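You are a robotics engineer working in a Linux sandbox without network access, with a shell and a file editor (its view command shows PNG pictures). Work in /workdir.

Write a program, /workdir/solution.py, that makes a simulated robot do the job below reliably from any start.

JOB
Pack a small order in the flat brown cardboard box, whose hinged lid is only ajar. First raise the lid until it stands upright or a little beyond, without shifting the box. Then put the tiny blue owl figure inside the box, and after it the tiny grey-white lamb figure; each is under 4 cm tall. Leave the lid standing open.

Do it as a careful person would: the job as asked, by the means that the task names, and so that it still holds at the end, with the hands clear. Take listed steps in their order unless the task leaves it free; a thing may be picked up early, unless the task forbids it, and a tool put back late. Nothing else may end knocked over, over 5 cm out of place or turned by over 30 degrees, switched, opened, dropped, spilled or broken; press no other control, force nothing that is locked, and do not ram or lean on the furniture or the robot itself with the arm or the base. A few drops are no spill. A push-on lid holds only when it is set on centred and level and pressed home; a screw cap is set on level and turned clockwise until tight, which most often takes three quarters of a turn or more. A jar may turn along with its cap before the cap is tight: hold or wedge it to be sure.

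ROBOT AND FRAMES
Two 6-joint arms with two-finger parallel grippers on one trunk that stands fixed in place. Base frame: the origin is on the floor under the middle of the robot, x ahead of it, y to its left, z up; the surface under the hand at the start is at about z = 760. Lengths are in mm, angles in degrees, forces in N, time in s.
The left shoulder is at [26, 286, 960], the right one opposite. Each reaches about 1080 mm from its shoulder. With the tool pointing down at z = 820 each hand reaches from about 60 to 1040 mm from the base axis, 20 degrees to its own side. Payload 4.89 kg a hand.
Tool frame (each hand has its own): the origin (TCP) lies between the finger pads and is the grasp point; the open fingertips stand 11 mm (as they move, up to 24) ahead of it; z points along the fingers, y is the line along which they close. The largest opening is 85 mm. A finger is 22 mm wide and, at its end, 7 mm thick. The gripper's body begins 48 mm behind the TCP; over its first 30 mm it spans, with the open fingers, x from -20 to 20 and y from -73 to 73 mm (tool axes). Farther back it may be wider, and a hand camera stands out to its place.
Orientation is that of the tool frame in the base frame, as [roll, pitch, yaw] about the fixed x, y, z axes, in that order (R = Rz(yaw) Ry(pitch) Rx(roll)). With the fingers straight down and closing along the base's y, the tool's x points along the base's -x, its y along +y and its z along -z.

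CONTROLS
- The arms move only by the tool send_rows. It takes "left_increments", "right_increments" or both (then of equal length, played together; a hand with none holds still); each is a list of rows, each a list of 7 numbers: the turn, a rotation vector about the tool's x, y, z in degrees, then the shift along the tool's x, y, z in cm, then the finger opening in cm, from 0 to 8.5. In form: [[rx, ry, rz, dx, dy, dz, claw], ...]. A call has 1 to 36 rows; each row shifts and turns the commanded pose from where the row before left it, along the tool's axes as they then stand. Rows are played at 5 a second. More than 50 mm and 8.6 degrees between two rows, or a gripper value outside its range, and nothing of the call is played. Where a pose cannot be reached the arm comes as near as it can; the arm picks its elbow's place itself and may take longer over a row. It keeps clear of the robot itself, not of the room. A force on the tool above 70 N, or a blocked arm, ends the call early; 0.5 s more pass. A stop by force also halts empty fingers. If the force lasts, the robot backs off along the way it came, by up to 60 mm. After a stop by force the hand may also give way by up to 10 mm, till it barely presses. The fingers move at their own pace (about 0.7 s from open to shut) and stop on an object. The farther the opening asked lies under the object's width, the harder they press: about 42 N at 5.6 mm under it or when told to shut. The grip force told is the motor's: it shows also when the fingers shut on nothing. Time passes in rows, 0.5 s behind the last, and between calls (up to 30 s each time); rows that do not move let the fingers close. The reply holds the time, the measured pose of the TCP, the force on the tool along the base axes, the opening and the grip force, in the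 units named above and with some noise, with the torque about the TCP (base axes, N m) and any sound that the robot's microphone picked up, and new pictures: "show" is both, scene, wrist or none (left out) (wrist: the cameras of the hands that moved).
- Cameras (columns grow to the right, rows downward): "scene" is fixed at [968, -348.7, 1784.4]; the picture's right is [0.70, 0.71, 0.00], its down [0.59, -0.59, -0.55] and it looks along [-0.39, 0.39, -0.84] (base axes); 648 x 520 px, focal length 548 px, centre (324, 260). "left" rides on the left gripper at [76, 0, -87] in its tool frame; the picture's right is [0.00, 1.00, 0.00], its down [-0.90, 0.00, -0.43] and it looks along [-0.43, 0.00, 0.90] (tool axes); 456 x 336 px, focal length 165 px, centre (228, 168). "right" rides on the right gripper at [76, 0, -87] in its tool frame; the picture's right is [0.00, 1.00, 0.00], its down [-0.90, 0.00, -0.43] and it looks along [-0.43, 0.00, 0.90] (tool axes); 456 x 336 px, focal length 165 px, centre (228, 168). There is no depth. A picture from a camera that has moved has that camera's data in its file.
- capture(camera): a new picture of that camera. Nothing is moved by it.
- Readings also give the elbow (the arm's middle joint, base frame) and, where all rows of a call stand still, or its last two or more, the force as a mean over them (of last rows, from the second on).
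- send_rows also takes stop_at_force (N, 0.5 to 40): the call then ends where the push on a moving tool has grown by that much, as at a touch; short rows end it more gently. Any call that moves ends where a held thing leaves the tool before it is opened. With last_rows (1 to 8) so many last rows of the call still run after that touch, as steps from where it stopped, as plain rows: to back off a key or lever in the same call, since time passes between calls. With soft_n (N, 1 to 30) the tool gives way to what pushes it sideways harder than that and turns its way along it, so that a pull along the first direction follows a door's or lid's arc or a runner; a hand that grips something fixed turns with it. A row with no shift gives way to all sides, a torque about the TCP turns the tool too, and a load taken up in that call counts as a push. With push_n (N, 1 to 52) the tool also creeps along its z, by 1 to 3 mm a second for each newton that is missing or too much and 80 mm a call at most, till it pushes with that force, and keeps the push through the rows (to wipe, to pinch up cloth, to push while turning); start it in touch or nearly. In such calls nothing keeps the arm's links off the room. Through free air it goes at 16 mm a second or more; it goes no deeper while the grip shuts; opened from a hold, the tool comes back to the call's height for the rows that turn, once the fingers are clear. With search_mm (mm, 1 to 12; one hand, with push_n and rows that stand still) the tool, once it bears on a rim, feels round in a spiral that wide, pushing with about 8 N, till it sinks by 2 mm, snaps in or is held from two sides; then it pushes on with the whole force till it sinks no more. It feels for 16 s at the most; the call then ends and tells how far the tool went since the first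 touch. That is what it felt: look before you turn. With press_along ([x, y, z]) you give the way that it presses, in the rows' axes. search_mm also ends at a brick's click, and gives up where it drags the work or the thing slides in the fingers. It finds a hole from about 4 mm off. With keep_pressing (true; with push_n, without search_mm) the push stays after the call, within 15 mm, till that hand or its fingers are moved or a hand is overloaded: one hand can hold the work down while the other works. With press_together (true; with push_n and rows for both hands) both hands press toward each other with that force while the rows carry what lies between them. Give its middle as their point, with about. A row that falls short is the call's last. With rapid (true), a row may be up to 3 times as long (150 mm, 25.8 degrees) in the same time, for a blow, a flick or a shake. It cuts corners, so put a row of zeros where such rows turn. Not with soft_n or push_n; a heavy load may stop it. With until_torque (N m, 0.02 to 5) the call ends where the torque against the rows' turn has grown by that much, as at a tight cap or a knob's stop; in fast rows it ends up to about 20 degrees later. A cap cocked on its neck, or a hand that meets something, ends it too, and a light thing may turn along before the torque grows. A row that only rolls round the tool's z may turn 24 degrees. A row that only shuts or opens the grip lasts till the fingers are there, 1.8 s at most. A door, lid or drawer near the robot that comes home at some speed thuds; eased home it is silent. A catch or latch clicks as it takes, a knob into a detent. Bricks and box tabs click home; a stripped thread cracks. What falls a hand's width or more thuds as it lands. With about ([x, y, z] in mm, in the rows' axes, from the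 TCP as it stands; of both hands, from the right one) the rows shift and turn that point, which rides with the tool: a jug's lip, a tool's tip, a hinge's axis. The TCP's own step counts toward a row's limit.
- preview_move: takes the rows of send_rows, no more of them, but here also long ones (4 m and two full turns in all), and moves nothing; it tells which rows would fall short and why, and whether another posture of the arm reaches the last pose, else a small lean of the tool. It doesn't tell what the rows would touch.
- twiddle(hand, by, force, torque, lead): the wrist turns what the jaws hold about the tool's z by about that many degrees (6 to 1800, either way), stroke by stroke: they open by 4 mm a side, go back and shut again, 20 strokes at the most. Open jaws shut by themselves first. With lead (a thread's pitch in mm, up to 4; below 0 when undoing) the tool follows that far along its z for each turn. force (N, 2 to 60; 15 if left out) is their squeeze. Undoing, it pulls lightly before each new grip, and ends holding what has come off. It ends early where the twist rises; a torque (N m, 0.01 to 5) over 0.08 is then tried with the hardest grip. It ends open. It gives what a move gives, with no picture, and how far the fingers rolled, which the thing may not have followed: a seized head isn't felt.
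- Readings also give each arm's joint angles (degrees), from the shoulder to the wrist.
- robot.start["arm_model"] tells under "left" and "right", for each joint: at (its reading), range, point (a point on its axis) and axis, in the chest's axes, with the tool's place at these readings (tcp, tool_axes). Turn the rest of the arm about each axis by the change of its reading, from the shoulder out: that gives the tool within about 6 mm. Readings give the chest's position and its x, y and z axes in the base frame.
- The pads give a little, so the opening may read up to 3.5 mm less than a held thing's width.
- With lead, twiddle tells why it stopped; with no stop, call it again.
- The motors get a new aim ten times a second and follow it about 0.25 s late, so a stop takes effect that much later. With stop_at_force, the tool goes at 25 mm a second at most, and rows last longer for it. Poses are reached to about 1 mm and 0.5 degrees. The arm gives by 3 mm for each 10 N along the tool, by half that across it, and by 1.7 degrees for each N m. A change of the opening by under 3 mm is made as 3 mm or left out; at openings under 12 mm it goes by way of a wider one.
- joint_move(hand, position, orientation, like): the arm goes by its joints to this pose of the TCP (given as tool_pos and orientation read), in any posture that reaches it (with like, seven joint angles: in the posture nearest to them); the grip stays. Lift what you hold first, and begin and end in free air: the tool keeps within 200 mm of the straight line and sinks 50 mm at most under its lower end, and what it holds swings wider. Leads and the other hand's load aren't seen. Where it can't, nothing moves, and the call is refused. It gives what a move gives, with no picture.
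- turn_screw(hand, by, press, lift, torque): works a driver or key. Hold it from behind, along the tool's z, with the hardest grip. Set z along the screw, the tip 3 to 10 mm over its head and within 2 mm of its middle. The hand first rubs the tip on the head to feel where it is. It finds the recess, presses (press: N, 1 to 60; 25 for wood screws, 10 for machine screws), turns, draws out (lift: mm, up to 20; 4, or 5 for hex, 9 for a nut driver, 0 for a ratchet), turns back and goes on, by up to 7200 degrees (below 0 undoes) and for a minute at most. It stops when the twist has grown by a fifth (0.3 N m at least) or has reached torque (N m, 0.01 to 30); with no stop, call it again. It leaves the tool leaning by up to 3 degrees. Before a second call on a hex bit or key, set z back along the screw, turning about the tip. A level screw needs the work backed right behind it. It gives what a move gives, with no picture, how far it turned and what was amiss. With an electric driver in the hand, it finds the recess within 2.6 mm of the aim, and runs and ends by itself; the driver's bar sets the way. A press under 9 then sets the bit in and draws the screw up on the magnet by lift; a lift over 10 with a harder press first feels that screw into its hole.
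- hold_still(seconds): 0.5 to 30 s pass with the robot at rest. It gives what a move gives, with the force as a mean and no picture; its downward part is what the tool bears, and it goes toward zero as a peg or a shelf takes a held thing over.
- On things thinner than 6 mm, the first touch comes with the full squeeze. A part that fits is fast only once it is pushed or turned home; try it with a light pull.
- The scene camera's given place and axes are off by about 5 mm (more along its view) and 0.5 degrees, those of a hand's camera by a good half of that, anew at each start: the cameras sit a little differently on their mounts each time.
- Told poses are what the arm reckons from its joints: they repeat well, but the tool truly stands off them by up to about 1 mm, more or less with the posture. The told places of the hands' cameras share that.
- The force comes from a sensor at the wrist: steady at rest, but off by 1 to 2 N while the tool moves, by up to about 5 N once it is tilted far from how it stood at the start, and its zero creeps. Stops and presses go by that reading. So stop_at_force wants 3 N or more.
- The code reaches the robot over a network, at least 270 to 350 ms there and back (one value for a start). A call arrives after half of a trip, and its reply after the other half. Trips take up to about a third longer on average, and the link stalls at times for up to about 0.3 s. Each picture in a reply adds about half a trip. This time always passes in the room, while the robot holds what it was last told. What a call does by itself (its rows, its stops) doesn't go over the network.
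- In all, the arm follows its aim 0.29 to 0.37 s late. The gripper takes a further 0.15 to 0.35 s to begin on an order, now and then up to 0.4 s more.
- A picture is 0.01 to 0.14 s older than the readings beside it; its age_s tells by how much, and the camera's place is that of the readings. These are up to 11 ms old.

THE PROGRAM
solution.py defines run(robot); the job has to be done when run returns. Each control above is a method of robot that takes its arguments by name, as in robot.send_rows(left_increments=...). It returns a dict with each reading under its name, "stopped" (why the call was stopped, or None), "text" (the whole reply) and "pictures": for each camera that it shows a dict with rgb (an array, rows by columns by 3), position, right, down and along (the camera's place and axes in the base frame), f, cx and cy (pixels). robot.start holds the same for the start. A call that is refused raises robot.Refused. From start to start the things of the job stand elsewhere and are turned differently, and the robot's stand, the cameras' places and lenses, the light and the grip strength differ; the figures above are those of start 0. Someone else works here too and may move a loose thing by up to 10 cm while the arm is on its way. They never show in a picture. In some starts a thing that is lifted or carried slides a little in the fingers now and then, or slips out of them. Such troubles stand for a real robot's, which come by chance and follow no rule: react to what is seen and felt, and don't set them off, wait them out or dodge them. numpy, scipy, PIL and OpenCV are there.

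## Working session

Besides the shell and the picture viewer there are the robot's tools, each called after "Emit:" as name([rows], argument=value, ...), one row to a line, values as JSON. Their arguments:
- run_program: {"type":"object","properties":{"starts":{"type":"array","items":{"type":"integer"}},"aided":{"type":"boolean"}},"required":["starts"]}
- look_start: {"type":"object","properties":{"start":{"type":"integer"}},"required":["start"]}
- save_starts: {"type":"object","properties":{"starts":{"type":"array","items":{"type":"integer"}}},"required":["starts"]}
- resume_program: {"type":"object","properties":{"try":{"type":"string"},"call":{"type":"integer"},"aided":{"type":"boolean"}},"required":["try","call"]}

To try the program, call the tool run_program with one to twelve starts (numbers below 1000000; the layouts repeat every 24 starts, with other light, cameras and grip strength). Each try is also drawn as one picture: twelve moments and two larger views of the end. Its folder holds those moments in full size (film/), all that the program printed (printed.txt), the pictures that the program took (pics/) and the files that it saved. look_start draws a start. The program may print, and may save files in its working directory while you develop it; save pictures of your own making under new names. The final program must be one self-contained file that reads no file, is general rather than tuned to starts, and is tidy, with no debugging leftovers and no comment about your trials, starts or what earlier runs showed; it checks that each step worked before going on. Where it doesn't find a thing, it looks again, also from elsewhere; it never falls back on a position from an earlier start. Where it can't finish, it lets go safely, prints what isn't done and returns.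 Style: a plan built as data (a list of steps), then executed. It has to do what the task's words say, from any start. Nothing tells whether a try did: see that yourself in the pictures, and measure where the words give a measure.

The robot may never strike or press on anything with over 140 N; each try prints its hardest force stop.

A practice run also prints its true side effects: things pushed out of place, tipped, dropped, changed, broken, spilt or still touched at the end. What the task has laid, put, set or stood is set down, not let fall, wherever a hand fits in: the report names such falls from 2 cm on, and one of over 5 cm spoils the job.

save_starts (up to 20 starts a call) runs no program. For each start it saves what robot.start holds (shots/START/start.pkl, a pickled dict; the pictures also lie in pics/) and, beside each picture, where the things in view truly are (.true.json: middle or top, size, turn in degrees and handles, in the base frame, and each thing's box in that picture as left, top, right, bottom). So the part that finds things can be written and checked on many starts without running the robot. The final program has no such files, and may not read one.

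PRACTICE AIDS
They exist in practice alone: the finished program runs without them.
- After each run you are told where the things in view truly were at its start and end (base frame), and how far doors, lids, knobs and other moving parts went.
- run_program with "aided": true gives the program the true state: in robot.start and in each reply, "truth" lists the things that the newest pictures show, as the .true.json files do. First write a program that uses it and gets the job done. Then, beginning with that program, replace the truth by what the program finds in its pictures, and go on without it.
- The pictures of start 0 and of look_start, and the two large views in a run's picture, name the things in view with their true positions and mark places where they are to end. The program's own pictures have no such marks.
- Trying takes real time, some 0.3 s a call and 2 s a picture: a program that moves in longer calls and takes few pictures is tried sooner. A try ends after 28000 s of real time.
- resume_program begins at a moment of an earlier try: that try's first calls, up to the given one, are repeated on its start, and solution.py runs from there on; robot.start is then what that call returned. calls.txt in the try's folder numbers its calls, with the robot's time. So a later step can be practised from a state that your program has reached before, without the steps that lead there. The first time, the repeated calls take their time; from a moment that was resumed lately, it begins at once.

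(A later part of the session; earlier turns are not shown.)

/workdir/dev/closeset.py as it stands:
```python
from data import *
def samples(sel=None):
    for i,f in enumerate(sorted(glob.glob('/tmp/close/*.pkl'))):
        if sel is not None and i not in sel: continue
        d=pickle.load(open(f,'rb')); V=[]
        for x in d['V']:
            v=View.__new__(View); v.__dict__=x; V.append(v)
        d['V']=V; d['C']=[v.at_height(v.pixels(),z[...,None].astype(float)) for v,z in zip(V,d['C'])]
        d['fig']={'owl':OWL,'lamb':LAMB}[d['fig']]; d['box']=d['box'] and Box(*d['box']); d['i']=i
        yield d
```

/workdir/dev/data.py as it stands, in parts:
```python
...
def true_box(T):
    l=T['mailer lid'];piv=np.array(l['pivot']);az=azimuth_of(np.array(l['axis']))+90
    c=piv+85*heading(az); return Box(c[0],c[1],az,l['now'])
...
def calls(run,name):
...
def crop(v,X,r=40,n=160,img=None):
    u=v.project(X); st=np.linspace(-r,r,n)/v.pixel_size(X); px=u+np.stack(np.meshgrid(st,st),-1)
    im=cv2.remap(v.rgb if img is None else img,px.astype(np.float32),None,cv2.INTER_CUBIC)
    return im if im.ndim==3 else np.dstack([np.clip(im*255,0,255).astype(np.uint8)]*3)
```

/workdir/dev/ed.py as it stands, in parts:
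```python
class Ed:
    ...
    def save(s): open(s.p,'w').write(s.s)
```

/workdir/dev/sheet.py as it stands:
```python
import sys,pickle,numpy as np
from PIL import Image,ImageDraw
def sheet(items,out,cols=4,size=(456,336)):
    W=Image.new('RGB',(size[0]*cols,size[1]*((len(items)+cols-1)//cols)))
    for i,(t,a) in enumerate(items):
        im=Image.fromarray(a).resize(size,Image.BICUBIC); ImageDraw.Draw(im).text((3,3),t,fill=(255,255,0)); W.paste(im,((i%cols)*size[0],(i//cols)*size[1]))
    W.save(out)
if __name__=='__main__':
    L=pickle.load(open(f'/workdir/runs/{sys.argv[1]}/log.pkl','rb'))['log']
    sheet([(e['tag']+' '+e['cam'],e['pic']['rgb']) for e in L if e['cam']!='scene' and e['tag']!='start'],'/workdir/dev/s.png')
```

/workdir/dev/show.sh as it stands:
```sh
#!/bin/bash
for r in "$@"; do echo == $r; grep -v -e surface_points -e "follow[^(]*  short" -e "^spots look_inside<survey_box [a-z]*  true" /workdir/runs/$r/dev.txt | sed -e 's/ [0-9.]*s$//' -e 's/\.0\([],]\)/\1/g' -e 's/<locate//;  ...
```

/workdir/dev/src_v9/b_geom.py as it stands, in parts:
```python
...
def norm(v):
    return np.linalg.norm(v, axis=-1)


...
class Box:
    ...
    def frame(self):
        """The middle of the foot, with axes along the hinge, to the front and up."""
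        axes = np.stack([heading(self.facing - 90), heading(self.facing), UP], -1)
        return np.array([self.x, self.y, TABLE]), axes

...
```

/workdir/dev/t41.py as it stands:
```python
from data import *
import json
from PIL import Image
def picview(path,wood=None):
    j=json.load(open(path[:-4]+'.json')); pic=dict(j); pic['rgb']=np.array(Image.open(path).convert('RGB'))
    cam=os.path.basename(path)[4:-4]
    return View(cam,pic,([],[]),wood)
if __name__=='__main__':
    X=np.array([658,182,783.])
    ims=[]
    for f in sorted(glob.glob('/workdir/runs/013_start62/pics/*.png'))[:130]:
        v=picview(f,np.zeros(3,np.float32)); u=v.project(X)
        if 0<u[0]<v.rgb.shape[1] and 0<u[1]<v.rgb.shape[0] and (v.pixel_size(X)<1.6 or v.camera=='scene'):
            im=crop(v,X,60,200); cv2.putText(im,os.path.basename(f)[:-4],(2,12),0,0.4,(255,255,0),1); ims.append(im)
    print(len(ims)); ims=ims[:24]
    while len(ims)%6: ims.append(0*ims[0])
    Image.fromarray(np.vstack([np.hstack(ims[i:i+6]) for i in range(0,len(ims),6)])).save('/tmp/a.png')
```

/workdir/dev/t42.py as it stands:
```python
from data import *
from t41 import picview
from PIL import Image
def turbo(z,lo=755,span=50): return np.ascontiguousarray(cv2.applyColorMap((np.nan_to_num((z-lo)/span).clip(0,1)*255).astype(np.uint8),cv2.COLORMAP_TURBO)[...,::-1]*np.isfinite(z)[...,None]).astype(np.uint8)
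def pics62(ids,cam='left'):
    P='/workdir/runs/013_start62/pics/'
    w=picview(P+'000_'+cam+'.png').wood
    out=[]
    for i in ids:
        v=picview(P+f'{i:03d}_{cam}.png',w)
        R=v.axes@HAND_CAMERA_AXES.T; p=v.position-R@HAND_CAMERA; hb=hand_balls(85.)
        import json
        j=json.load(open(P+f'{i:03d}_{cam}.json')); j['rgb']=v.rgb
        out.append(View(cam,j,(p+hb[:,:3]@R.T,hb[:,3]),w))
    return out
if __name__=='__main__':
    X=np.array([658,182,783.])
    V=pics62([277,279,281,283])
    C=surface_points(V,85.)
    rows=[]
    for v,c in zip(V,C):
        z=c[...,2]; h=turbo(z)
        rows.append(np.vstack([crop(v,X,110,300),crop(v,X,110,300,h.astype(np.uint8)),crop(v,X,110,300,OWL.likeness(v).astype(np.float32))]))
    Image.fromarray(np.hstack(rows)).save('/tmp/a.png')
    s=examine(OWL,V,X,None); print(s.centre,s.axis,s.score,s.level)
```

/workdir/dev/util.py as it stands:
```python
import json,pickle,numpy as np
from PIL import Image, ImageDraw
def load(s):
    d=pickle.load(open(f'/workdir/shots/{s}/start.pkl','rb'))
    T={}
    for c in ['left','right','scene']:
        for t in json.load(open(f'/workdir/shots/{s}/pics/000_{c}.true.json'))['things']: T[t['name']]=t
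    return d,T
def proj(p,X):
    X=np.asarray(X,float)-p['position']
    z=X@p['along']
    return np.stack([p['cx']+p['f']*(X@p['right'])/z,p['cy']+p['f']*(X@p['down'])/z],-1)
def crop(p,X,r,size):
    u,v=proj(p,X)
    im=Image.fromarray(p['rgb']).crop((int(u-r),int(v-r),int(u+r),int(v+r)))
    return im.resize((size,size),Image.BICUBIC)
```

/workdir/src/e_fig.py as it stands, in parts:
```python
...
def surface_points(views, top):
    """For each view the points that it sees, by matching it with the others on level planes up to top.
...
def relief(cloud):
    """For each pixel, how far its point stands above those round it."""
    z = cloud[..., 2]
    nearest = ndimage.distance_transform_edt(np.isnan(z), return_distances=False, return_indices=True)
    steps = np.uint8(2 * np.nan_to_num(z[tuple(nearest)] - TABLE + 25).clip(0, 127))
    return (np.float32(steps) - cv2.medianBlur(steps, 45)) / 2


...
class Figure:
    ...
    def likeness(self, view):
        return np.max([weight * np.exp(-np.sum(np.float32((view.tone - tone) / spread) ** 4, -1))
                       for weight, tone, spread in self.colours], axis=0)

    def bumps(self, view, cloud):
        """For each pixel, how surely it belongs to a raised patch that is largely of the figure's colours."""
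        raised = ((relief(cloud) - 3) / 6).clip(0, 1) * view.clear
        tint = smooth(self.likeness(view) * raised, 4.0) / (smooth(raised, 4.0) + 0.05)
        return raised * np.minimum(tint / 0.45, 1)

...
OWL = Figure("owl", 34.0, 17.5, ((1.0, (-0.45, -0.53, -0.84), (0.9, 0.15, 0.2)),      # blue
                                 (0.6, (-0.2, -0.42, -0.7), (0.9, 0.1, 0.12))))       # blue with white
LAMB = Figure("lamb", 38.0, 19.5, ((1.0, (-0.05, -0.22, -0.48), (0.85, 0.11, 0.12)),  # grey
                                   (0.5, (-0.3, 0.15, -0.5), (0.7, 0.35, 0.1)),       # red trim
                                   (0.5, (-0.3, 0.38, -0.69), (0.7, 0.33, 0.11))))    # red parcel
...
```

```bash
cd /workdir; for s in 63 64 66 67; do echo == $s; grep "look_inside" runs/014_start$s/dev.txt | tail -3 | cut -c1-200; done; ls -la runs/014*/log.pkl; for s in 63 64 66; do dev/show.sh 014_start$s | grep -v -e refit_box -e look_inside -e box_shift -e "^spots locate" | cut -c1-130; done
```

```text
== 63
spots look_inside<survey_box lamb 0.46@[400.0, 41.0, 790.0] true [903.0, -30.0, 779.0] tilt 0 0.2s
spots look_inside<survey_box owl 0.54@[391.0, 29.0, 768.0] true [401.0, 37.0, 771.0] tilt 88 0.1s
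spots look_inside<survey_box lamb 0.40@[408.0, 48.0, 768.0] true [767.0, 164.0, 785.0] tilt 11 0.2s
== 64
spots look_inside<survey_box lamb  true [990.0, -30.0, 779.0] tilt 0 0.3s
spots look_inside<survey_box owl 0.52@[352.0, 41.0, 768.0] true [359.0, 30.0, 771.0] tilt 87 0.2s
spots look_inside<survey_box lamb 0.42@[354.0, 17.0, 768.0] true [990.0, -30.0, 779.0] tilt 0 0.3s
== 66
spots look_inside<survey_box lamb  true [939.0, -37.0, 779.0] tilt 0 0.3s
spots look_inside<survey_box owl 0.56@[293.0, -37.0, 768.0] true [285.0, -26.0, 771.0] tilt 88 0.2s
spots look_inside<survey_box lamb 0.50@[277.0, -19.0, 768.0] true [939.0, -37.0, 779.0] tilt 0 0.3s
== 67
spots look_inside<survey_box lamb 0.34@[333.0, -1.0, 768.0] true [916.0, -77.0, 770.0] tilt 85 0.3s
spots look_inside<survey_box owl 0.83@[321.0, -8.0, 778.0] true [326.0, -9.0, 772.0] tilt 85 0.2s
spots look_inside<survey_box lamb 0.39@[338.0, -1.0, 778.0] true [916.0, -77.0, 770.0] tilt 85 0.3s
-rw-r--r-- 1 agent agent  78300152 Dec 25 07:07 runs/014_start63/log.pkl
-rw-r--r-- 1 agent agent  44633337 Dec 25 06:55 runs/014_start64/log.pkl
-rw-r--r-- 1 agent agent 285962152 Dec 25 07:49 runs/014_start65/log.pkl
-rw-r--r-- 1 agent agent  71893839 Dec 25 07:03 runs/014_start66/log.pkl
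-rw-r--r-- 1 agent agent 114547958 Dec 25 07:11 runs/014_start67/log.pkl
-rw-r--r-- 1 agent agent 118599772 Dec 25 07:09 runs/014_start68/log.pkl
== 014_start63
shut left 0.0
spots guesses owl 0.74@[872, 18, 768] 0.50@[864, 90, 768] 0.33@[696, 178, 768] true [869, 32, 777] tilt 0
guess 0 [872, 18, 768]
fit_figure locate owl [868.8, 30.7, 775.9] axis [0, 0, 1] 0.76 true [869, 32, 777] tilt 0
fit_figure locate owl [869.1, 30.4, 780.9] axis [0, 0, 1] 0.67 true [869, 32, 777] tilt 0
examine locate [868.8, 30.7, 776.7] score 0.71 contrast 0.76 level 760.0 n 2385
placing left tilt 15 az 10.0 [866.2, 30.3, 791] -> ([427, -23, 793], 0, 15.0) room 17.0
fit_figure last_look owl [866.9, 30.4, 776.7] axis [0, 0, 1] 0.84 true [869, 32, 777] tilt 0
shut left 17.2
shut left 0.0
DROPPED at [799, 165, 864]
spots guesses owl 2.33@[804, 154, 768] 0.52@[864, 98, 768] 0.47@[604, 94, 768] true [805, 165, 782] tilt 4
guess 0 [804, 154, 768]
fit_figure locate owl [803.6, 167.1, 780.4] axis [0, 0, 1] 0.74 true [805, 165, 782] tilt 4
fit_figure locate owl [803.1, 167.3, 784.2] axis [0, 0, 1] 0.79 true [805, 165, 782] tilt 4
examine locate [803.6, 167.1, 778.6] score 0.76 contrast 0.74 level 760.0 n 1504
placing left tilt 15 az 160.0 [806.1, 166.2, 791] -> ([404, 31, 793], 60, 15.0) room 16.0
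fit_figure last_look owl [805.2, 165.5, 778.6] axis [0, 0, 1] 0.80 true [805, 165, 782] tilt 4
shut left 18.5
shut left 0.0
DROPPED at [673, 206, 856]
spots guesses owl 1.24@[692, 130, 768] 0.61@[700, 170, 790] 0.51@[860, 98, 778] true [696, 155, 777] tilt 93
guess 0 [692, 130, 768]
fit_figure locate owl [695.2, 142.6, 770.1] axis [0, 0, 1] 0.45 true [696, 155, 777] tilt 93
fit_figure locate owl [695.2, 157.1, 778.8] axis [0, 1, 0] 0.60 true [696, 155, 777] tilt 93
examine locate [695.2, 157.1, 779.9] score 0.52 contrast 0.45 level 770.9 n 740
placing left tilt 15 az -90.0 [695.2, 159.7, 798] -> ([383, 18, 789], 170, 15.0) room 15.0
fit_figure last_look owl [692.8, 140.4, 779.9] axis [0, 1, 0] 0.43 true [696, 155, 777] tilt 93
guess 0 [695, 157, 780]
fit_figure locate owl [693.7, 142.8, 772.1] axis [0, 0, 1] 0.41 true [696, 155, 777] tilt 93
fit_figure locate owl [692, 156, 781.3] axis [0, 1, 0] 0.68 true [696, 155, 777] tilt 93
examine locate [692, 156, 782.6] score 0.53 contrast 0.41 level 770.8 n 1267
placing left tilt 15 az 90.0 [692, 153.4, 797.8] -> ([396, 25, 789], 50, 15.0) room 15.0
shut left 18.5
shut left 0.0
DROPPED at [767, 247, 849]
spots guesses owl 0.84@[788, 214, 790] 0.55@[864, 98, 768] 0.53@[716, 94, 768] true [768, 224, 776] tilt 99
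guess 0 [788, 214, 790]
fit_figure locate owl [764.9, 225.7, 775.5] axis [-0.3, 1, 0] 0.56 true [768, 224, 776] tilt 99
fit_figure locate owl [764.6, 225.4, 780.1] axis [-0.3, 1, 0] 0.44 true [768, 224, 776] tilt 99
examine locate [764.9, 225.7, 775.5] score 0.50 contrast 0.56 level 764.8 n 1972
placing left tilt 25 az 110.0 [766.4, 221.8, 792.2] -> ([422, 38, 789], 70, 25.0) room 14.0
fit_figure last_look owl [766, 225.5, 775.5] axis [-0.3, 1, 0] 0.61 true [768, 224, 776] tilt 99
follow pick STOP short [0.3, 0.7, 8.3] w 49.2
shut left 0.0
guess 0 [765, 226, 775]
fit_figure locate owl [765, 225.2, 776.4] axis [-0.3, 1, 0] 0.50 true [767, 225, 776] tilt 94
fit_figure locate owl [767.6, 224.4, 775.9] axis [-0.3, 1, 0] 0.66 true [767, 225, 776] tilt 94
examine locate [765, 225.2, 776.4] score 0.57 contrast 0.50 level 765.0 n 2791
placing left tilt 25 az 110.0 [766.4, 221.2, 792.4] -> ([420, 39, 789], 70, 25.0) room 14.0
fit_figure last_look owl [764.4, 226.7, 776.4] axis [-0.3, 1, 0] 0.60 true [767, 225, 776] tilt 94
follow pick STOP short [0.5, 0.2, 7.1] w 49.2
shut left 0.0
guess 0 [765, 225, 776]
fit_figure locate owl [766.6, 225.6, 775.1] axis [-0.3, 1, 0] 0.45 true [769, 226, 775] tilt 92
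fit_figure locate owl [768.5, 225.1, 776.3] axis [-0.3, 1, 0] 0.72 true [769, 226, 775] tilt 92
examine locate [768.5, 225.1, 776.3] score 0.57 contrast 0.45 level 764.6 n 2571
placing left tilt 15 az 110.0 [769.4, 222.6, 791.6] -> ([401, 33, 789], 50, 15.0) room 15.0
fit_figure last_look owl [765.7, 227.4, 776.3] axis [-0.3, 1, 0] 0.49 true [769, 226, 775] tilt 92
follow pick STOP short [-0, -0, 5.1] w 49.2
shut left 18.5
placing left tilt 15 az 110.0 [768, 223.8, 798.7] -> ([401, 32, 796], 60, 15.0) room 17.0
follow carry STOP short [-0.8, 0.9, 14.6] w 18.2
spots guesses lamb 0.72@[952, -426, 768] 0.71@[900, -58, 768] 0.70@[632, -734, 790] true [903, -30, 779] tilt 0
guess 0 [952, -426, 768]
fit_figure locate lamb [958.4, -407.5, 791.5] axis [-0.3, 1, 0] 0.23 true [903, -30, 779] tilt 0
fit_figure locate lamb [949.3, -421.1, 806.1] axis [0, 0, 1] 0.18 true [903, -30, 779] tilt 0
examine locate [958.4, -407.5, 788.2] score 0.20 contrast 0.23 level 761.0 n 5832
guess 1 [900, -58, 768]
fit_figure locate lamb [902.4, -29.5, 784.1] axis [0, 0, 1] 0.80 true [903, -30, 779] tilt 0
fit_figure locate lamb [901.5, -31.2, 791] axis [0, 0, 1] 0.66 true [903, -30, 779] tilt 0
examine locate [902.4, -29.5, 779.5] score 0.73 contrast 0.80 level 760.0 n 1088
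placing right tilt 25 az 70.0 [900.9, -33.5, 791.4] -> ([440, -19, 793], 70, 17.0) room 14.0
fit_figure last_look lamb [900.1, -30.5, 779.5] axis [0, 0, 1] 0.79 true [903, -30, 779] tilt 0
shut right 20.5
shut right 0.0
DROPPED at [768, 158, 859]
cpu 158
== 014_start64
shut left 0.0
spots guesses owl 0.53@[864, 70, 768] 0.53@[848, 110, 790] 0.41@[852, 218, 778] true [869, 82, 777] tilt 0
guess 0 [864, 70, 768]
fit_figure locate owl [867.8, 81.7, 778.1] axis [0, 0, 1] 0.70 true [869, 82, 777] tilt 0
fit_figure locate owl [865.7, 81.4, 786.4] axis [0, 0, 1] 0.78 true [869, 82, 777] tilt 0
examine locate [867.8, 81.7, 776.5] score 0.74 contrast 0.70 level 760.0 n 1594
placing left tilt 15 az 10.0 [865.2, 81.2, 791] -> ([354, 39, 793], 100, 15.0) room 16.0
fit_figure last_look owl [865, 83.1, 776.5] axis [0, 0, 1] 0.85 true [869, 82, 777] tilt 0
shut left 17.3
shut left 0.0
DROPPED at [654, 157, 872]
spots guesses owl 0.80@[684, 142, 790] 0.37@[804, 430, 768] 0.36@[864, 350, 778] true [690, 129, 774] tilt 100
guess 0 [684, 142, 790]
fit_figure locate owl [687.5, 130, 778.3] axis [-0.7, 0.7, 0] 0.48 true [690, 129, 774] tilt 100
fit_figure locate owl [686.2, 129.5, 780.2] axis [-0.7, 0.7, 0] 0.64 true [690, 129, 774] tilt 100
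examine locate [686.2, 129.5, 778.7] score 0.55 contrast 0.48 level 765.7 n 1292
placing left tilt 15 az 140.0 [688.2, 127.9, 792.7] -> ([356, 35, 789], 110, 15.0) room 16.0
fit_figure last_look owl [688.5, 129.1, 778.7] axis [-0.7, 0.7, 0] 0.43 true [690, 129, 774] tilt 100
shut left 18.1
shut left 0.0
DROPPED at [797, 58, 876]
spots guesses owl 1.42@[900, -22, 768] 0.39@[860, 222, 790] 0.38@[864, 350, 778] true [900, -20, 769] tilt 85
guess 0 [900, -22, 768]
fit_figure locate owl [894.5, -21, 773.1] axis [-0.7, 0.7, 0] 0.71 true [900, -20, 769] tilt 85
fit_figure locate owl [892.3, -20.9, 778.7] axis [-0.7, 0.7, 0] 0.54 true [900, -20, 769] tilt 85
examine locate [894.5, -21, 771.1] score 0.62 contrast 0.71 level 760.0 n 1174
placing left tilt 25 az -50.0 [891.8, -17.8, 787.4] -> ([299, 8, 789], 170, 25.0) room 14.0
fit_figure last_look owl [899.1, -18.5, 771.1] axis [-0.7, 0.7, 0] 0.73 true [900, -20, 769] tilt 85
shut left 17.3
shut left 0.0
DROPPED at [708, 283, 862]
spots guesses owl 1.50@[748, 290, 768] 0.45@[868, 210, 778] 0.37@[860, 358, 790] true [735, 300, 784] tilt 90
guess 0 [748, 290, 768]
fit_figure locate owl [733.7, 314.2, 789.2] axis [1, 0.3, 0] 0.43 true [735, 300, 784] tilt 90
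fit_figure locate owl [731.1, 305.4, 790.1] axis [-0.5, 0.9, 0] 0.70 true [735, 300, 784] tilt 90
examine locate [731.1, 305.4, 790.1] score 0.55 contrast 0.43 level 775.2 n 1901
placing left tilt 15 az 120.0 [732.4, 303.2, 802.2] -> ([357, 34, 789], 110, 15.0) room 15.0
shut left 18.4
placing left tilt 15 az 120.0 [732.4, 303.2, 802.2] -> ([357, 34, 789], 110, 15.0) room 15.0
follow carry STOP short [1, 0.2, 15.9] w 18.4
cpu 86
== 014_start66
shut left 0.0
spots guesses owl 0.58@[868, 94, 778] 0.48@[868, 346, 790] 0.43@[776, -358, 778] true [869, 82, 777] tilt 0
guess 0 [868, 94, 778]
fit_figure locate owl [870.6, 80.1, 777.9] axis [0, 0, 1] 0.74 true [869, 82, 777] tilt 0
fit_figure locate owl [870.9, 79.6, 784] axis [0, 0, 1] 0.78 true [869, 82, 777] tilt 0
examine locate [870.6, 80.1, 778.7] score 0.76 contrast 0.74 level 761.7 n 2396
placing left tilt 15 az 0.0 [868.1, 80.1, 792.8] -> ([346, -38, 793], -30, 15.0) room 17.0
fit_figure last_look owl [870, 81.2, 778.7] axis [0, 0, 1] 0.87 true [869, 82, 777] tilt 0
shut left 16.8
shut left 0.0
DROPPED at [650, 106, 857]
spots guesses owl 1.06@[644, 90, 790] 0.47@[888, 326, 768] 0.47@[736, 330, 790] true [647, 70, 768] tilt 88
guess 0 [644, 90, 790]
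fit_figure locate owl [652.3, 61.1, 761.2] axis [0, 0, 1] 0.42 true [647, 70, 768] tilt 88
fit_figure locate owl [650.2, 61.2, 770.6] axis [0, 0, 1] 0.41 true [647, 70, 768] tilt 88
examine locate [652.3, 61.1, 763.2] score 0.42 contrast 0.42 level 760.0 n 1394
guess 1 [649, 105, 857]
guess 2 [722, 97, 836]
fit_figure locate owl [648.2, 57.5, 759.3] axis [0, 0, 1] 0.31 true [647, 70, 768] tilt 88
fit_figure locate owl [646.2, 75, 777.9] axis [-0.3, 1, 0] 0.21 true [647, 70, 768] tilt 88
examine locate [648.2, 57.5, 760.7] score 0.00 contrast 0.31 level 760.0 n 1083
GUESSES MISSED
spots guesses owl 1.00@[640, 86, 778] 0.48@[888, 322, 768] 0.46@[736, 326, 790] true [647, 70, 768] tilt 88
guess 0 [640, 86, 778]
fit_figure locate owl [652.3, 60.9, 761.5] axis [0, 0, 1] 0.42 true [647, 70, 768] tilt 88
fit_figure locate owl [650.3, 61.2, 770.4] axis [0, 0, 1] 0.40 true [647, 70, 768] tilt 88
examine locate [652.3, 60.9, 763.9] score 0.41 contrast 0.42 level 760.0 n 1558
placing left tilt 15 az 90.0 [652.3, 58.3, 791] -> ([339, -3, 793], 80, 15.0) room 16.0
shut left 16.4
shut left 0.0
DROPPED at [671, 96, 851]
spots guesses owl 1.31@[684, 2, 768] 0.48@[888, 322, 768] 0.45@[736, 326, 790] true [677, -2, 768] tilt 87
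guess 0 [684, 2, 768]
fit_figure locate owl [675, -2.4, 767.4] axis [0.9, 0.5, 0] 0.85 true [677, -2, 768] tilt 87
fit_figure locate owl [672.5, -1.4, 774.5] axis [0.9, 0.5, 0] 0.58 true [677, -2, 768] tilt 87
examine locate [675, -2.4, 768.9] score 0.70 contrast 0.85 level 760.0 n 823
placing left tilt 15 az -150.0 [677.3, -1.1, 787] -> ([288, -40, 789], -100, 15.0) room 15.0
fit_figure last_look owl [675.7, -3.9, 768.9] axis [0.9, 0.5, 0] 0.89 true [677, -2, 768] tilt 87
shut left 18.4
shut left 0.0
DROPPED at [662, 185, 863]
spots guesses owl 1.55@[712, 174, 778] 0.48@[888, 322, 768] 0.46@[748, 314, 768] true [701, 164, 775] tilt 82
guess 0 [712, 174, 778]
fit_figure locate owl [705.9, 173.9, 771.7] axis [0, 0, 1] 0.55 true [701, 164, 775] tilt 82
fit_figure locate owl [707, 171.8, 773.9] axis [0, 0, 1] 0.45 true [701, 164, 775] tilt 82
examine locate [705.9, 173.9, 773.8] score 0.49 contrast 0.55 level 760.0 n 3971
placing left tilt 25 az -130.0 [708.7, 177.2, 791.4] -> ([294, -59, 793], -120, 25.0) room 17.0
fit_figure last_look owl [708.7, 173.8, 773.8] axis [0, 0, 1] 0.51 true [701, 164, 775] tilt 82
follow pick STOP short [-0.2, -0.2, 2.8] w 43.2
shut left 16.8
follow pick STOP short [-0.1, 0, -35.8] w 0.0
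spots guesses owl 1.30@[708, 166, 768] 0.66@[708, 218, 768] 0.59@[780, 126, 768] true [689, 161, 775] tilt 93
guess 0 [708, 166, 768]
fit_figure locate owl [698.3, 167, 765.5] axis [0, 0, 1] 0.45 true [689, 161, 775] tilt 93
fit_figure locate owl [685, 159.5, 775.6] axis [0.9, 0.5, 0] 0.60 true [689, 161, 775] tilt 93
examine locate [685, 159.5, 777] score 0.52 contrast 0.45 level 767.0 n 1547
placing left tilt 15 az -150.0 [687.3, 160.7, 794] -> ([286, -25, 789], 140, 15.0) room 15.0
fit_figure last_look owl [698.4, 165.1, 777] axis [0.9, 0.5, 0] 0.35 true [689, 161, 775] tilt 93
guess 0 [685, 159, 777]
fit_figure locate owl [697.4, 169.2, 778.1] axis [0, 0, 1] 0.38 true [689, 161, 775] tilt 93
fit_figure locate owl [689.3, 159.3, 777.8] axis [0.9, 0.5, 0] 0.57 true [689, 161, 775] tilt 93
examine locate [689.3, 159.3, 778.1] score 0.47 contrast 0.38 level 767.7 n 1324
placing left tilt 15 az -150.0 [691.6, 160.5, 794.7] -> ([287, -29, 789], 140, 15.0) room 15.0
shut left 19.2
placing left tilt 15 az -150.0 [691.6, 160.5, 794.7] -> ([287, -29, 789], 140, 15.0) room 15.0
follow carry STOP short [0.7, -0.5, 17.6] w 19.2
cpu 139
```

```bash
cd /workdir && for s in 65 67 68; do dev/show.sh 014_start$s | grep -v -e refit_box -e look_inside -e box_shift -e "^spots locate" | sed -e 's/fit_figure locate/  ff/' -e 's/examine locate/EX/' | cut -c1-110 | awk '/DROPPED/{n=0} {n++} n<=14' | tail -n +9; done
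```

```text
fit_figure last_look owl [866.7, 27.7, 776.2] axis [0, 0, 1] 0.80 true [869, 32, 777] tilt 0
shut left 17.3
shut left 0.0
DROPPED at [662, 116, 851]
spots guesses owl 1.69@[716, 82, 790] 0.67@[752, 270, 790] 0.63@[784, 230, 778] true [696, 84, 774] tilt 94
guess 0 [716, 82, 790]
  ff owl [699.5, 83.4, 773] axis [-0.9, 0.5, 0] 0.51 true [696, 84, 774] tilt 94
  ff owl [697.4, 84.2, 773.9] axis [-0.7, 0.7, 0] 0.74 true [696, 84, 774] tilt 94
EX [697.4, 84.2, 777] score 0.61 contrast 0.51 level 767.0 n 771
placing left tilt 15 az 140.0 [699.3, 82.5, 794.1] -> ([400, -109, 789], 120, 15.0) room 13.0
fit_figure last_look owl [696.8, 85, 777] axis [-0.7, 0.7, 0] 0.62 true [696, 84, 774] tilt 94
shut left 18.0
shut left 0.0
DROPPED at [704, 260, 880]
spots guesses owl 1.41@[712, 282, 768] 0.62@[784, 230, 790] 0.61@[792, 390, 790] true [717, 275, 783] tilt 83
guess 0 [712, 282, 768]
  ff owl [718.8, 276.4, 782.7] axis [-0.7, 0.7, 0] 0.56 true [717, 275, 783] tilt 83
  ff owl [719.6, 279.3, 785.1] axis [-0.7, 0.7, 0] 0.77 true [717, 275, 783] tilt 83
EX [719.6, 279.3, 786.1] score 0.66 contrast 0.56 level 771.1 n 2673
placing left tilt 15 az 140.0 [721.6, 277.6, 798.2] -> ([430, -107, 789], 110, 15.0) room 17.0
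fit_figure last_look owl [717, 276.8, 786.1] axis [-0.7, 0.7, 0] 0.67 true [717, 275, 783] tilt 83
follow pick STOP short [0.1, 0.3, 5] w 50.0
shut left 17.6
shut left 0.0
DROPPED at [756, 140, 866]
spots guesses owl 1.87@[772, 150, 778] 0.95@[788, 234, 768] 0.85@[748, 274, 778] true [767, 147, 781] tilt 60
guess 0 [772, 150, 778]
  ff owl [768.3, 148.5, 782.5] axis [-1, 0.3, 0] 0.63 true [767, 147, 781] tilt 60
  ff owl [768.6, 149.3, 786.1] axis [-0.9, 0.5, 0] 0.65 true [767, 147, 781] tilt 60
EX [768.3, 148.5, 779.9] score 0.64 contrast 0.63 level 762.1 n 1186
placing left tilt 15 az 170.0 [770.9, 148, 789.2] -> ([399, -107, 789], 120, 15.0) room 13.0
fit_figure last_look owl [768.8, 147.5, 779.9] axis [-1, 0.3, 0] 0.66 true [767, 147, 781] tilt 60
follow pick STOP short [-0.3, 0.1, 11.2] w 50.0
shut left 18.7
placing left tilt 15 az 170.0 [770.8, 147.7, 802.4] -> ([452, -77, 802], 140, 15.0) room 18.0
follow carry STOP short [0.8, -0.3, 11] w 18.7
spots guesses lamb 1.11@[880, -90, 778] 0.76@[716, 382, 778] 0.74@[952, -398, 768] true [886, -83, 779] tilt 0
guess 0 [880, -90, 778]
DROPPED at [640, 223, 864]
spots guesses lamb 1.93@[588, 246, 790] 1.20@[808, 242, 768] 1.16@[688, 210, 768] true [572, 249, 769] tilt 87
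guess 0 [588, 246, 790]
  ff lamb [570.7, 249.5, 771.1] axis [1, 0, 0] 0.60 true [572, 249, 769] tilt 87
  ff lamb [568.5, 250.4, 773.4] axis [1, 0.3, 0] 0.73 true [572, 249, 769] tilt 87
EX [570.7, 249.5, 774.3] score 0.66 contrast 0.60 level 760.9 n 3717
placing left tilt 25 az 180.0 [575, 249.5, 788.3] -> ([392, -82, 789], 140, 25.0) room 12.0
fit_figure last_look lamb [571.7, 249.2, 774.3] axis [1, 0, 0] 0.60 true [572, 249, 769] tilt 87
shut left 20.9
shut left 0.0
DROPPED at [611, -29, 861]
spots guesses lamb 1.08@[692, 210, 790] 1.06@[536, 6, 790] 1.05@[804, 242, 768] true [518, 8, 769] tilt 87
guess 0 [692, 210, 790]
  ff lamb [696.6, 250.3, 799.7] axis [0, 0, 1] 0.16 true [518, 8, 769] tilt 87
  ff lamb [699.6, 245, 776.4] axis [1, 0, 0] 0.10 true [518, 8, 769] tilt 87
EX [696.6, 250.3, 793.9] score 0.00 contrast 0.16 level 771.1 n 1456
  ff lamb [722.5, 390.4, 760.7] axis [0, 0, 1] 0.59 true [518, 8, 769] tilt 87
  ff lamb [700.4, 386.9, 778.7] axis [0, 0, 1] 0.02 true [518, 8, 769] tilt 87
EX [722.5, 390.4, 761.7] score 0.00 contrast 0.59 level 760.0 n 2278
  ff lamb [713.7, 30.4, 787] axis [0, 0, 1] 0.19 true [518, 8, 769] tilt 87
  ff lamb [716.7, 26.1, 775.3] axis [0, 1, 0] 0.13 true [518, 8, 769] tilt 87
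EX [713.7, 30.4, 790.3] score 0.16 contrast 0.19 level 761.3 n 2484
guess 1 [611, -28, 860]
  ff lamb [528.2, -0, 773.6] axis [-0.3, 1, 0] 0.21 true [518, 8, 769] tilt 87
fit_figure last_look owl [870.3, -15.1, 777.7] axis [0, 0, 1] 0.85 true [869, -18, 777] tilt 0
shut left 17.2
shut left 0.0
DROPPED at [825, 96, 878]
spots guesses owl 0.87@[844, 138, 790] 0.51@[872, 62, 778] 0.42@[704, 146, 768] true [835, 125, 772] tilt 89
guess 0 [844, 138, 790]
  ff owl [835.3, 120.8, 765.7] axis [0.9, 0.5, 0] 0.38 true [835, 125, 772] tilt 89
  ff owl [835.2, 118.5, 767.8] axis [0.9, 0.5, 0] 0.75 true [835, 125, 772] tilt 89
EX [835.2, 118.5, 772.2] score 0.53 contrast 0.38 level 761.2 n 2067
placing left tilt 5 az -150.0 [835.9, 119, 787] -> ([386, -42, 788], 70, 5.0) room 16.0
shut left 19.2
shut left 0.0
DROPPED at [612, 66, 861]
spots guesses owl 1.81@[564, 94, 790] 0.53@[868, 62, 778] 0.45@[704, 150, 778] true [550, 78, 768] tilt 87
guess 0 [564, 94, 790]
  ff owl [555.8, 83, 762.3] axis [0, 0, 1] 0.41 true [550, 78, 768] tilt 87
  ff owl [549.7, 75, 770.9] axis [0.3, 1, 0] 0.23 true [550, 78, 768] tilt 87
EX [555.8, 83, 769.5] score 0.31 contrast 0.41 level 760.0 n 2131
  ff owl [739.7, 215.9, 764.6] axis [-1, 0.3, 0] 0.49 true [550, 78, 768] tilt 87
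  ff owl [730.4, 218.5, 764.1] axis [0, 0, 1] 0.10 true [550, 78, 768] tilt 87
EX [739.7, 215.9, 767.6] score 0.23 contrast 0.49 level 760.0 n 4761
guess 1 [613, 65, 860]
guess 2 [687, 83, 836]
  ff owl [714.2, 122.7, 765.8] axis [0.5, 0.9, 0] 0.38 true [550, 78, 768] tilt 87
  ff owl [717.4, 98.2, 815.3] axis [0, 1, 0] 0.00 true [550, 78, 768] tilt 87
EX [714.2, 122.7, 768.4] score 0.00 contrast 0.38 level 760.0 n 3078
DROPPED at [825, -34, 865]
spots guesses lamb 1.25@[332, -10, 768] 1.13@[932, -62, 768] 0.68@[812, 98, 768] true [917, -55, 770] tilt 84
guess 0 [932, -62, 768]
  ff lamb [914.2, -62, 775.4] axis [-0.9, 0.5, 0] 0.49 true [917, -55, 770] tilt 84
  ff lamb [920.6, -70.5, 771.9] axis [0, 0, 1] 0.63 true [917, -55, 770] tilt 84
EX [914.2, -62, 772.7] score 0.55 contrast 0.49 level 760.0 n 1811
placing right tilt 15 az -20.0 [911.8, -61.1, 787] -> ([389, -41, 789], -130, 15.0) room 14.0
fit_figure last_look lamb [912.9, -61.7, 772.7] axis [-0.9, 0.5, 0] 0.50 true [917, -55, 770] tilt 84
follow pick STOP short [0.2, 0.9, 14.3] w 52.0
shut right 8.0
guess 0 [914, -62, 773]
  ff lamb [916.5, -75.7, 774.4] axis [-0.5, 0.9, 0] 0.36 true [916, -77, 770] tilt 85
  ff lamb [924.7, -89.5, 770.4] axis [0, 0, 1] 0.36 true [916, -77, 770] tilt 85
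EX [916.5, -75.7, 771.5] score 0.36 contrast 0.36 level 760.0 n 1395
fit_figure last_look owl [916.5, 31.5, 778.1] axis [0, 0, 1] 0.85 true [919, 32, 777] tilt 0
shut left 16.8
shut left 0.0
DROPPED at [797, 156, 862]
spots guesses owl 0.75@[800, 142, 768] 0.42@[908, 98, 778] 0.41@[836, -414, 790] true [802, 157, 784] tilt 0
guess 0 [800, 142, 768]
  ff owl [808.9, 154.5, 782.3] axis [0, 0, 1] 0.72 true [802, 157, 784] tilt 0
  ff owl [808.4, 155.8, 784] axis [0, 0, 1] 0.78 true [802, 157, 784] tilt 0
EX [808.9, 154.5, 783.1] score 0.75 contrast 0.72 level 766.1 n 1511
placing left tilt 15 az 170.0 [811.4, 154, 797.2] -> ([543, -106, 793], 130, 15.0) room 16.0
fit_figure last_look owl [806.5, 154.2, 783.1] axis [0, 0, 1] 0.79 true [802, 157, 784] tilt 0
shut left 18.3
shut left 0.0
DROPPED at [789, 31, 861]
spots guesses owl 0.75@[764, 10, 768] 0.42@[908, 106, 790] 0.39@[760, 106, 778] true [748, 5, 769] tilt 97
guess 0 [764, 10, 768]
  ff owl [744.9, -5, 761.4] axis [0, 0, 1] 0.33 true [748, 5, 769] tilt 97
  ff owl [753.5, 1, 769.4] axis [0.9, 0.5, 0] 0.45 true [748, 5, 769] tilt 97
EX [753.5, 1, 772.1] score 0.38 contrast 0.33 level 760.1 n 1727
guess 1 [789, 30, 862]
guess 2 [796, 71, 840]
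  ff owl [752.4, 0.8, 762.2] axis [0.9, 0.5, 0] 0.39 true [748, 5, 769] tilt 97
  ff owl [752.3, 3.1, 768.8] axis [0.9, 0.5, 0] 0.51 true [748, 5, 769] tilt 97
EX [752.4, 0.8, 765.9] score 0.45 contrast 0.39 level 760.0 n 1224
  ff owl [796.1, 267.1, 769.5] axis [-1, 0.3, 0] 0.30 true [748, 5, 769] tilt 97
  ff owl [810.5, 273.2, 785] axis [0, 0, 1] 0.01 true [748, 5, 769] tilt 97
EX [796.1, 267.1, 771.3] score 0.06 contrast 0.30 level 762.5 n 4339
DROPPED at [698, 50, 876]
spots guesses owl 2.41@[616, -22, 768] 0.44@[912, 102, 790] 0.43@[764, 106, 778] true [610, -20, 769] tilt 85
guess 0 [616, -22, 768]
  ff owl [606.2, -19.8, 773.1] axis [0.7, 0.7, 0] 0.74 true [610, -20, 769] tilt 85
  ff owl [612.2, -16, 779] axis [0.7, 0.7, 0] 0.24 true [610, -20, 769] tilt 85
EX [606.2, -19.8, 770.2] score 0.42 contrast 0.74 level 761.5 n 990
placing right tilt 15 az -100.0 [606.7, -17.2, 788.5] -> ([547, -168, 789], -40, 15.0) room 16.0
fit_figure last_look owl [614.1, -9.8, 770.2] axis [0.7, 0.7, 0] 0.29 true [610, -20, 769] tilt 85
guess 0 [606, -20, 770]
  ff owl [605.9, -19.5, 773.4] axis [0.7, 0.7, 0] 0.73 true [610, -20, 769] tilt 85
  ff owl [614.9, -25.5, 756.2] axis [1, 0.3, 0] 0.31 true [610, -20, 769] tilt 85
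EX [605.9, -19.5, 770.7] score 0.47 contrast 0.73 level 761.7 n 1070
guess 0 [606, -19, 771]
  ff owl [606, -19.5, 773.7] axis [0.7, 0.7, 0] 0.72 true [610, -20, 769] tilt 85
```

```bash
cd /workdir/dev && cat > t50.py <<'E'
from data import *
from PIL import Image
cols=[]
for s in (63,64,66,67):
    who,a,T=[c for c in calls(f'014_start{s}','spots') if c[0].startswith('look_inside')][-1]
    X=np.array(T['owl figure']['centre'],float)
    for v in a[1]:
        cols.append(np.vstack([crop(v,X,40,150),crop(v,X,40,150,np.float32(OWL.likeness(v))),crop(v,X,40,150,np.float32(LAMB.likeness(v)))]))
Image.fromarray(np.hstack(cols)).save('/tmp/a.png')
E
python t50.py
```

```text
(no output)
```

View /tmp/a.png

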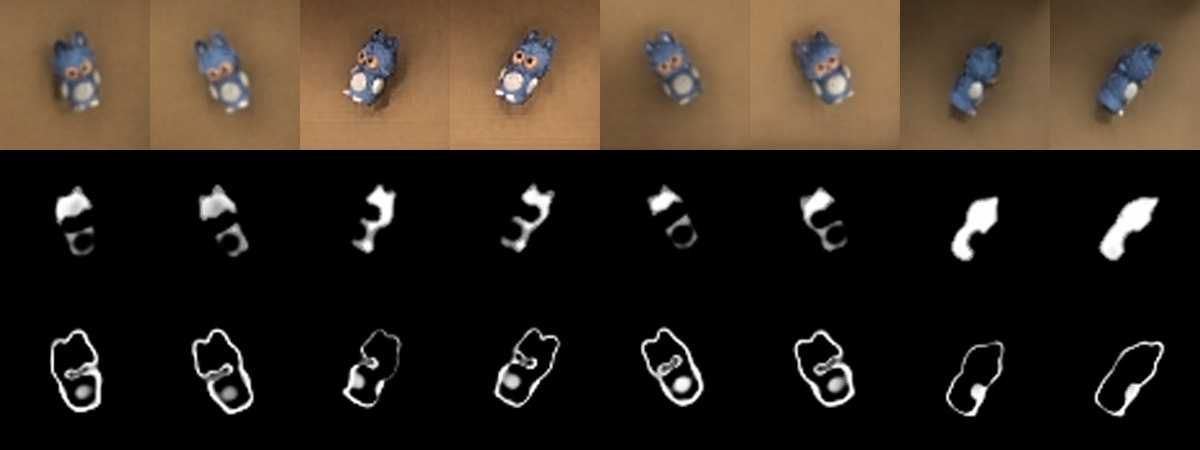

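```bash
cd /workdir/dev && cat > t51.py <<'E'
from data import *
from PIL import Image
rows=[]
for s,X in ((65,np.array([518,8,769.])),(68,np.array([610,-20,769.]))):
    C=[c for c in calls(f'014_start{s}','examine') if norm((c[1][2]-X)[:2])<45]
    print(s,len(C)); 
    for who,a,T in C[:2]:
        b=true_box(T); o,A=b.frame(); print(np.round(a[2]),'local',np.round((X-o)@A),b,[np.round(v.position-X).tolist() for v in a[1]])
        rows.append(np.hstack([crop(v,X,130,300) for v in a[1]]))
Image.fromarray(np.vstack(rows)).save('/tmp/a.png')
E
python t51.py
```

```text
65 10
[518.   8. 769.] local [-123.  -44.    9.] Box(x=np.float64(416.91156694062727), y=np.float64(-74.93197918879295), facing=np.float64(-70.11483488614456), lid=100.6) [[-17.0, 86.0, 250.0], [70.0, 95.0, 251.0], [72.0, 6.0, 250.0], [-16.0, -1.0, 251.0]]
[520.  -4. 773.] local [-123.  -44.    9.] Box(x=np.float64(416.91156694062727), y=np.float64(-74.93197918879295), facing=np.float64(-70.11483488614456), lid=100.6) [[-54.0, -99.0, 252.0], [-53.0, -12.0, 251.0], [36.0, -20.0, 251.0], [34.0, -108.0, 252.0]]
68 8
[608. -14. 768.] local [128. -21.   9.] Box(x=np.float64(561.0641185720465), y=np.float64(-140.3817409039288), facing=np.float64(167.34744349944202), lid=100.4) [[-146.0, -31.0, 250.0], [-137.0, 58.0, 251.0], [-50.0, 42.0, 252.0], [-60.0, -47.0, 251.0]]
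[606. -20. 768.] local [128. -21.   9.] Box(x=np.float64(561.0641185720465), y=np.float64(-140.3817409039288), facing=np.float64(167.34744349944202), lid=100.4) [[-149.0, -35.0, 250.0], [-138.0, 52.0, 252.0], [-52.0, 36.0, 251.0], [-62.0, -52.0, 252.0]]
```

View /tmp/a.png

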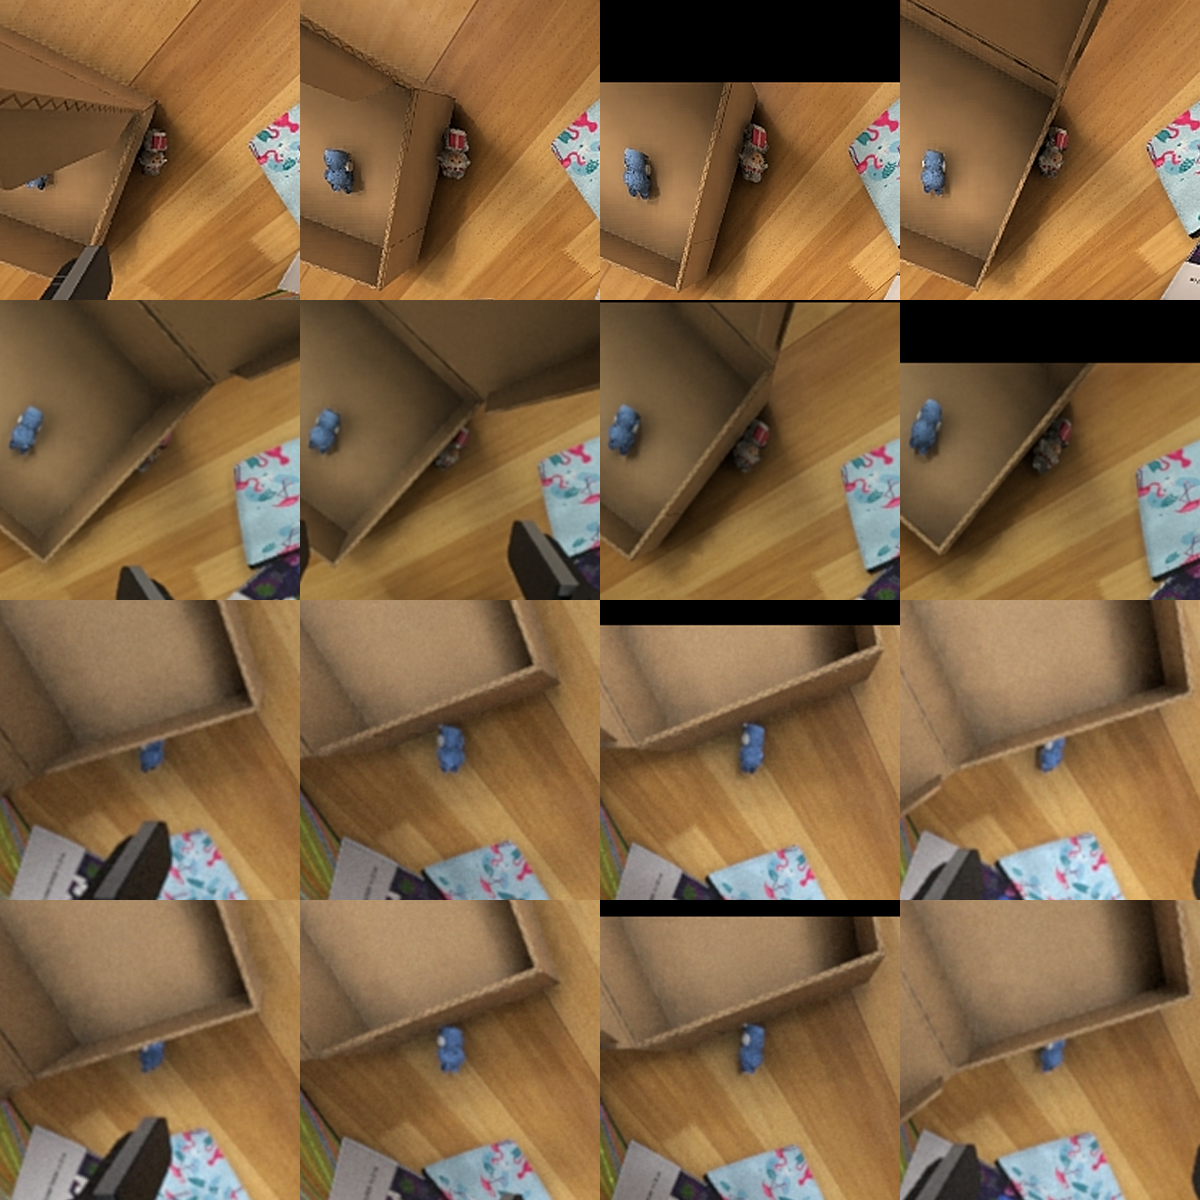

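```bash
cd /workdir/dev && cat > addclose.py <<'E'
from data import *
n=len(glob.glob('/tmp/close/*.pkl'))
for run in sys.argv[1:]:
    seen=[]
    for who,a,T in calls(run,'examine'):
        t=T.get(a[0].name+' figure')
        key=np.r_[a[2][:2],t['centre'][:2]]
        if any(abs(key-k).max()<15 for k in seen): continue
        if norm(key[:2]-key[2:])>150 and any(abs(key-k)[:2].max()<40 for k in seen): continue
        seen.append(key); V=a[1]; C=surface_points(V,85.); box=a[3]
        for v in V: v.tone=np.float32(v.tone)
        pickle.dump(dict(run=run,fig=a[0].name,V=[v.__dict__ for v in V],C=[np.float32(c[...,2]) for c in C],near=a[2],box=(box.x,box.y,box.facing,box.lid),T=t),open(f'/tmp/close/{n:03d}.pkl','wb'))
        if t['tilt']>20 and norm(key[:2]-key[2:])<60: print(n,run,a[0].name,t['centre'],t['tilt'],flush=True)
        n+=1
print(n)
E
python addclose.py 014_start63 014_start64 014_start65 014_start66 014_start67 014_start68
```

```text
85 014_start63 owl [696.0, 155.0, 777.0] 93
86 014_start63 owl [696.0, 155.0, 777.0] 93
87 014_start63 owl [768.0, 224.0, 776.0] 99
88 014_start63 owl [767.0, 225.0, 776.0] 94
92 014_start64 owl [690.0, 129.0, 774.0] 100
93 014_start64 owl [900.0, -20.0, 769.0] 85
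94 014_start64 owl [735.0, 300.0, 784.0] 90
96 014_start65 owl [696.0, 84.0, 774.0] 94
97 014_start65 owl [717.0, 275.0, 783.0] 83
98 014_start65 owl [767.0, 147.0, 781.0] 60
100 014_start65 lamb [572.0, 249.0, 769.0] 87
106 014_start65 lamb [518.0, 8.0, 769.0] 87
110 014_start66 owl [647.0, 70.0, 768.0] 88
112 014_start66 owl [677.0, -2.0, 768.0] 87
113 014_start66 owl [701.0, 164.0, 775.0] 82
114 014_start66 owl [689.0, 161.0, 775.0] 93
116 014_start67 owl [835.0, 125.0, 772.0] 89
117 014_start67 owl [550.0, 78.0, 768.0] 87
120 014_start67 owl [540.0, 74.0, 769.0] 85
122 014_start67 lamb [917.0, -55.0, 770.0] 84
123 014_start67 lamb [916.0, -77.0, 770.0] 85
128 014_start68 owl [748.0, 5.0, 769.0] 97
131 014_start68 owl [610.0, -20.0, 769.0] 85
133
```

```bash
cd /workdir/dev && cat > t52.py <<'E'
from closeset import *
from t42 import turbo
from PIL import Image
cols=[]
for d in samples([int(a) for a in sys.argv[1:]]):
    X=np.array(d['T']['centre'],float); fig=d['fig']
    for k in (2,):
        v,c=d['V'][k],d['C'][k]
        im=crop(v,X,36,120); cv2.putText(im,str(d['i']),(2,12),0,0.4,(255,255,0),1)
        cols.append(np.vstack([im,crop(v,X,36,120,turbo(v.tone[...,0],-1.5,2.5)),crop(v,X,36,120,turbo(v.tone[...,1],-0.8,1.6)),crop(v,X,36,120,turbo(v.tone[...,2],-1,1.2)),crop(v,X,36,120,np.float32(fig.likeness(v))),crop(v,X,36,120,np.float32(relief(c)/15)),crop(v,X,36,120,np.float32(fig.bumps(v,c)))]))
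Image.fromarray(np.hstack(cols)).save('/tmp/a.png')
E
python t52.py 85 94 100 106 110 113 116 117 122 123 128
```

```text
(no output)
```

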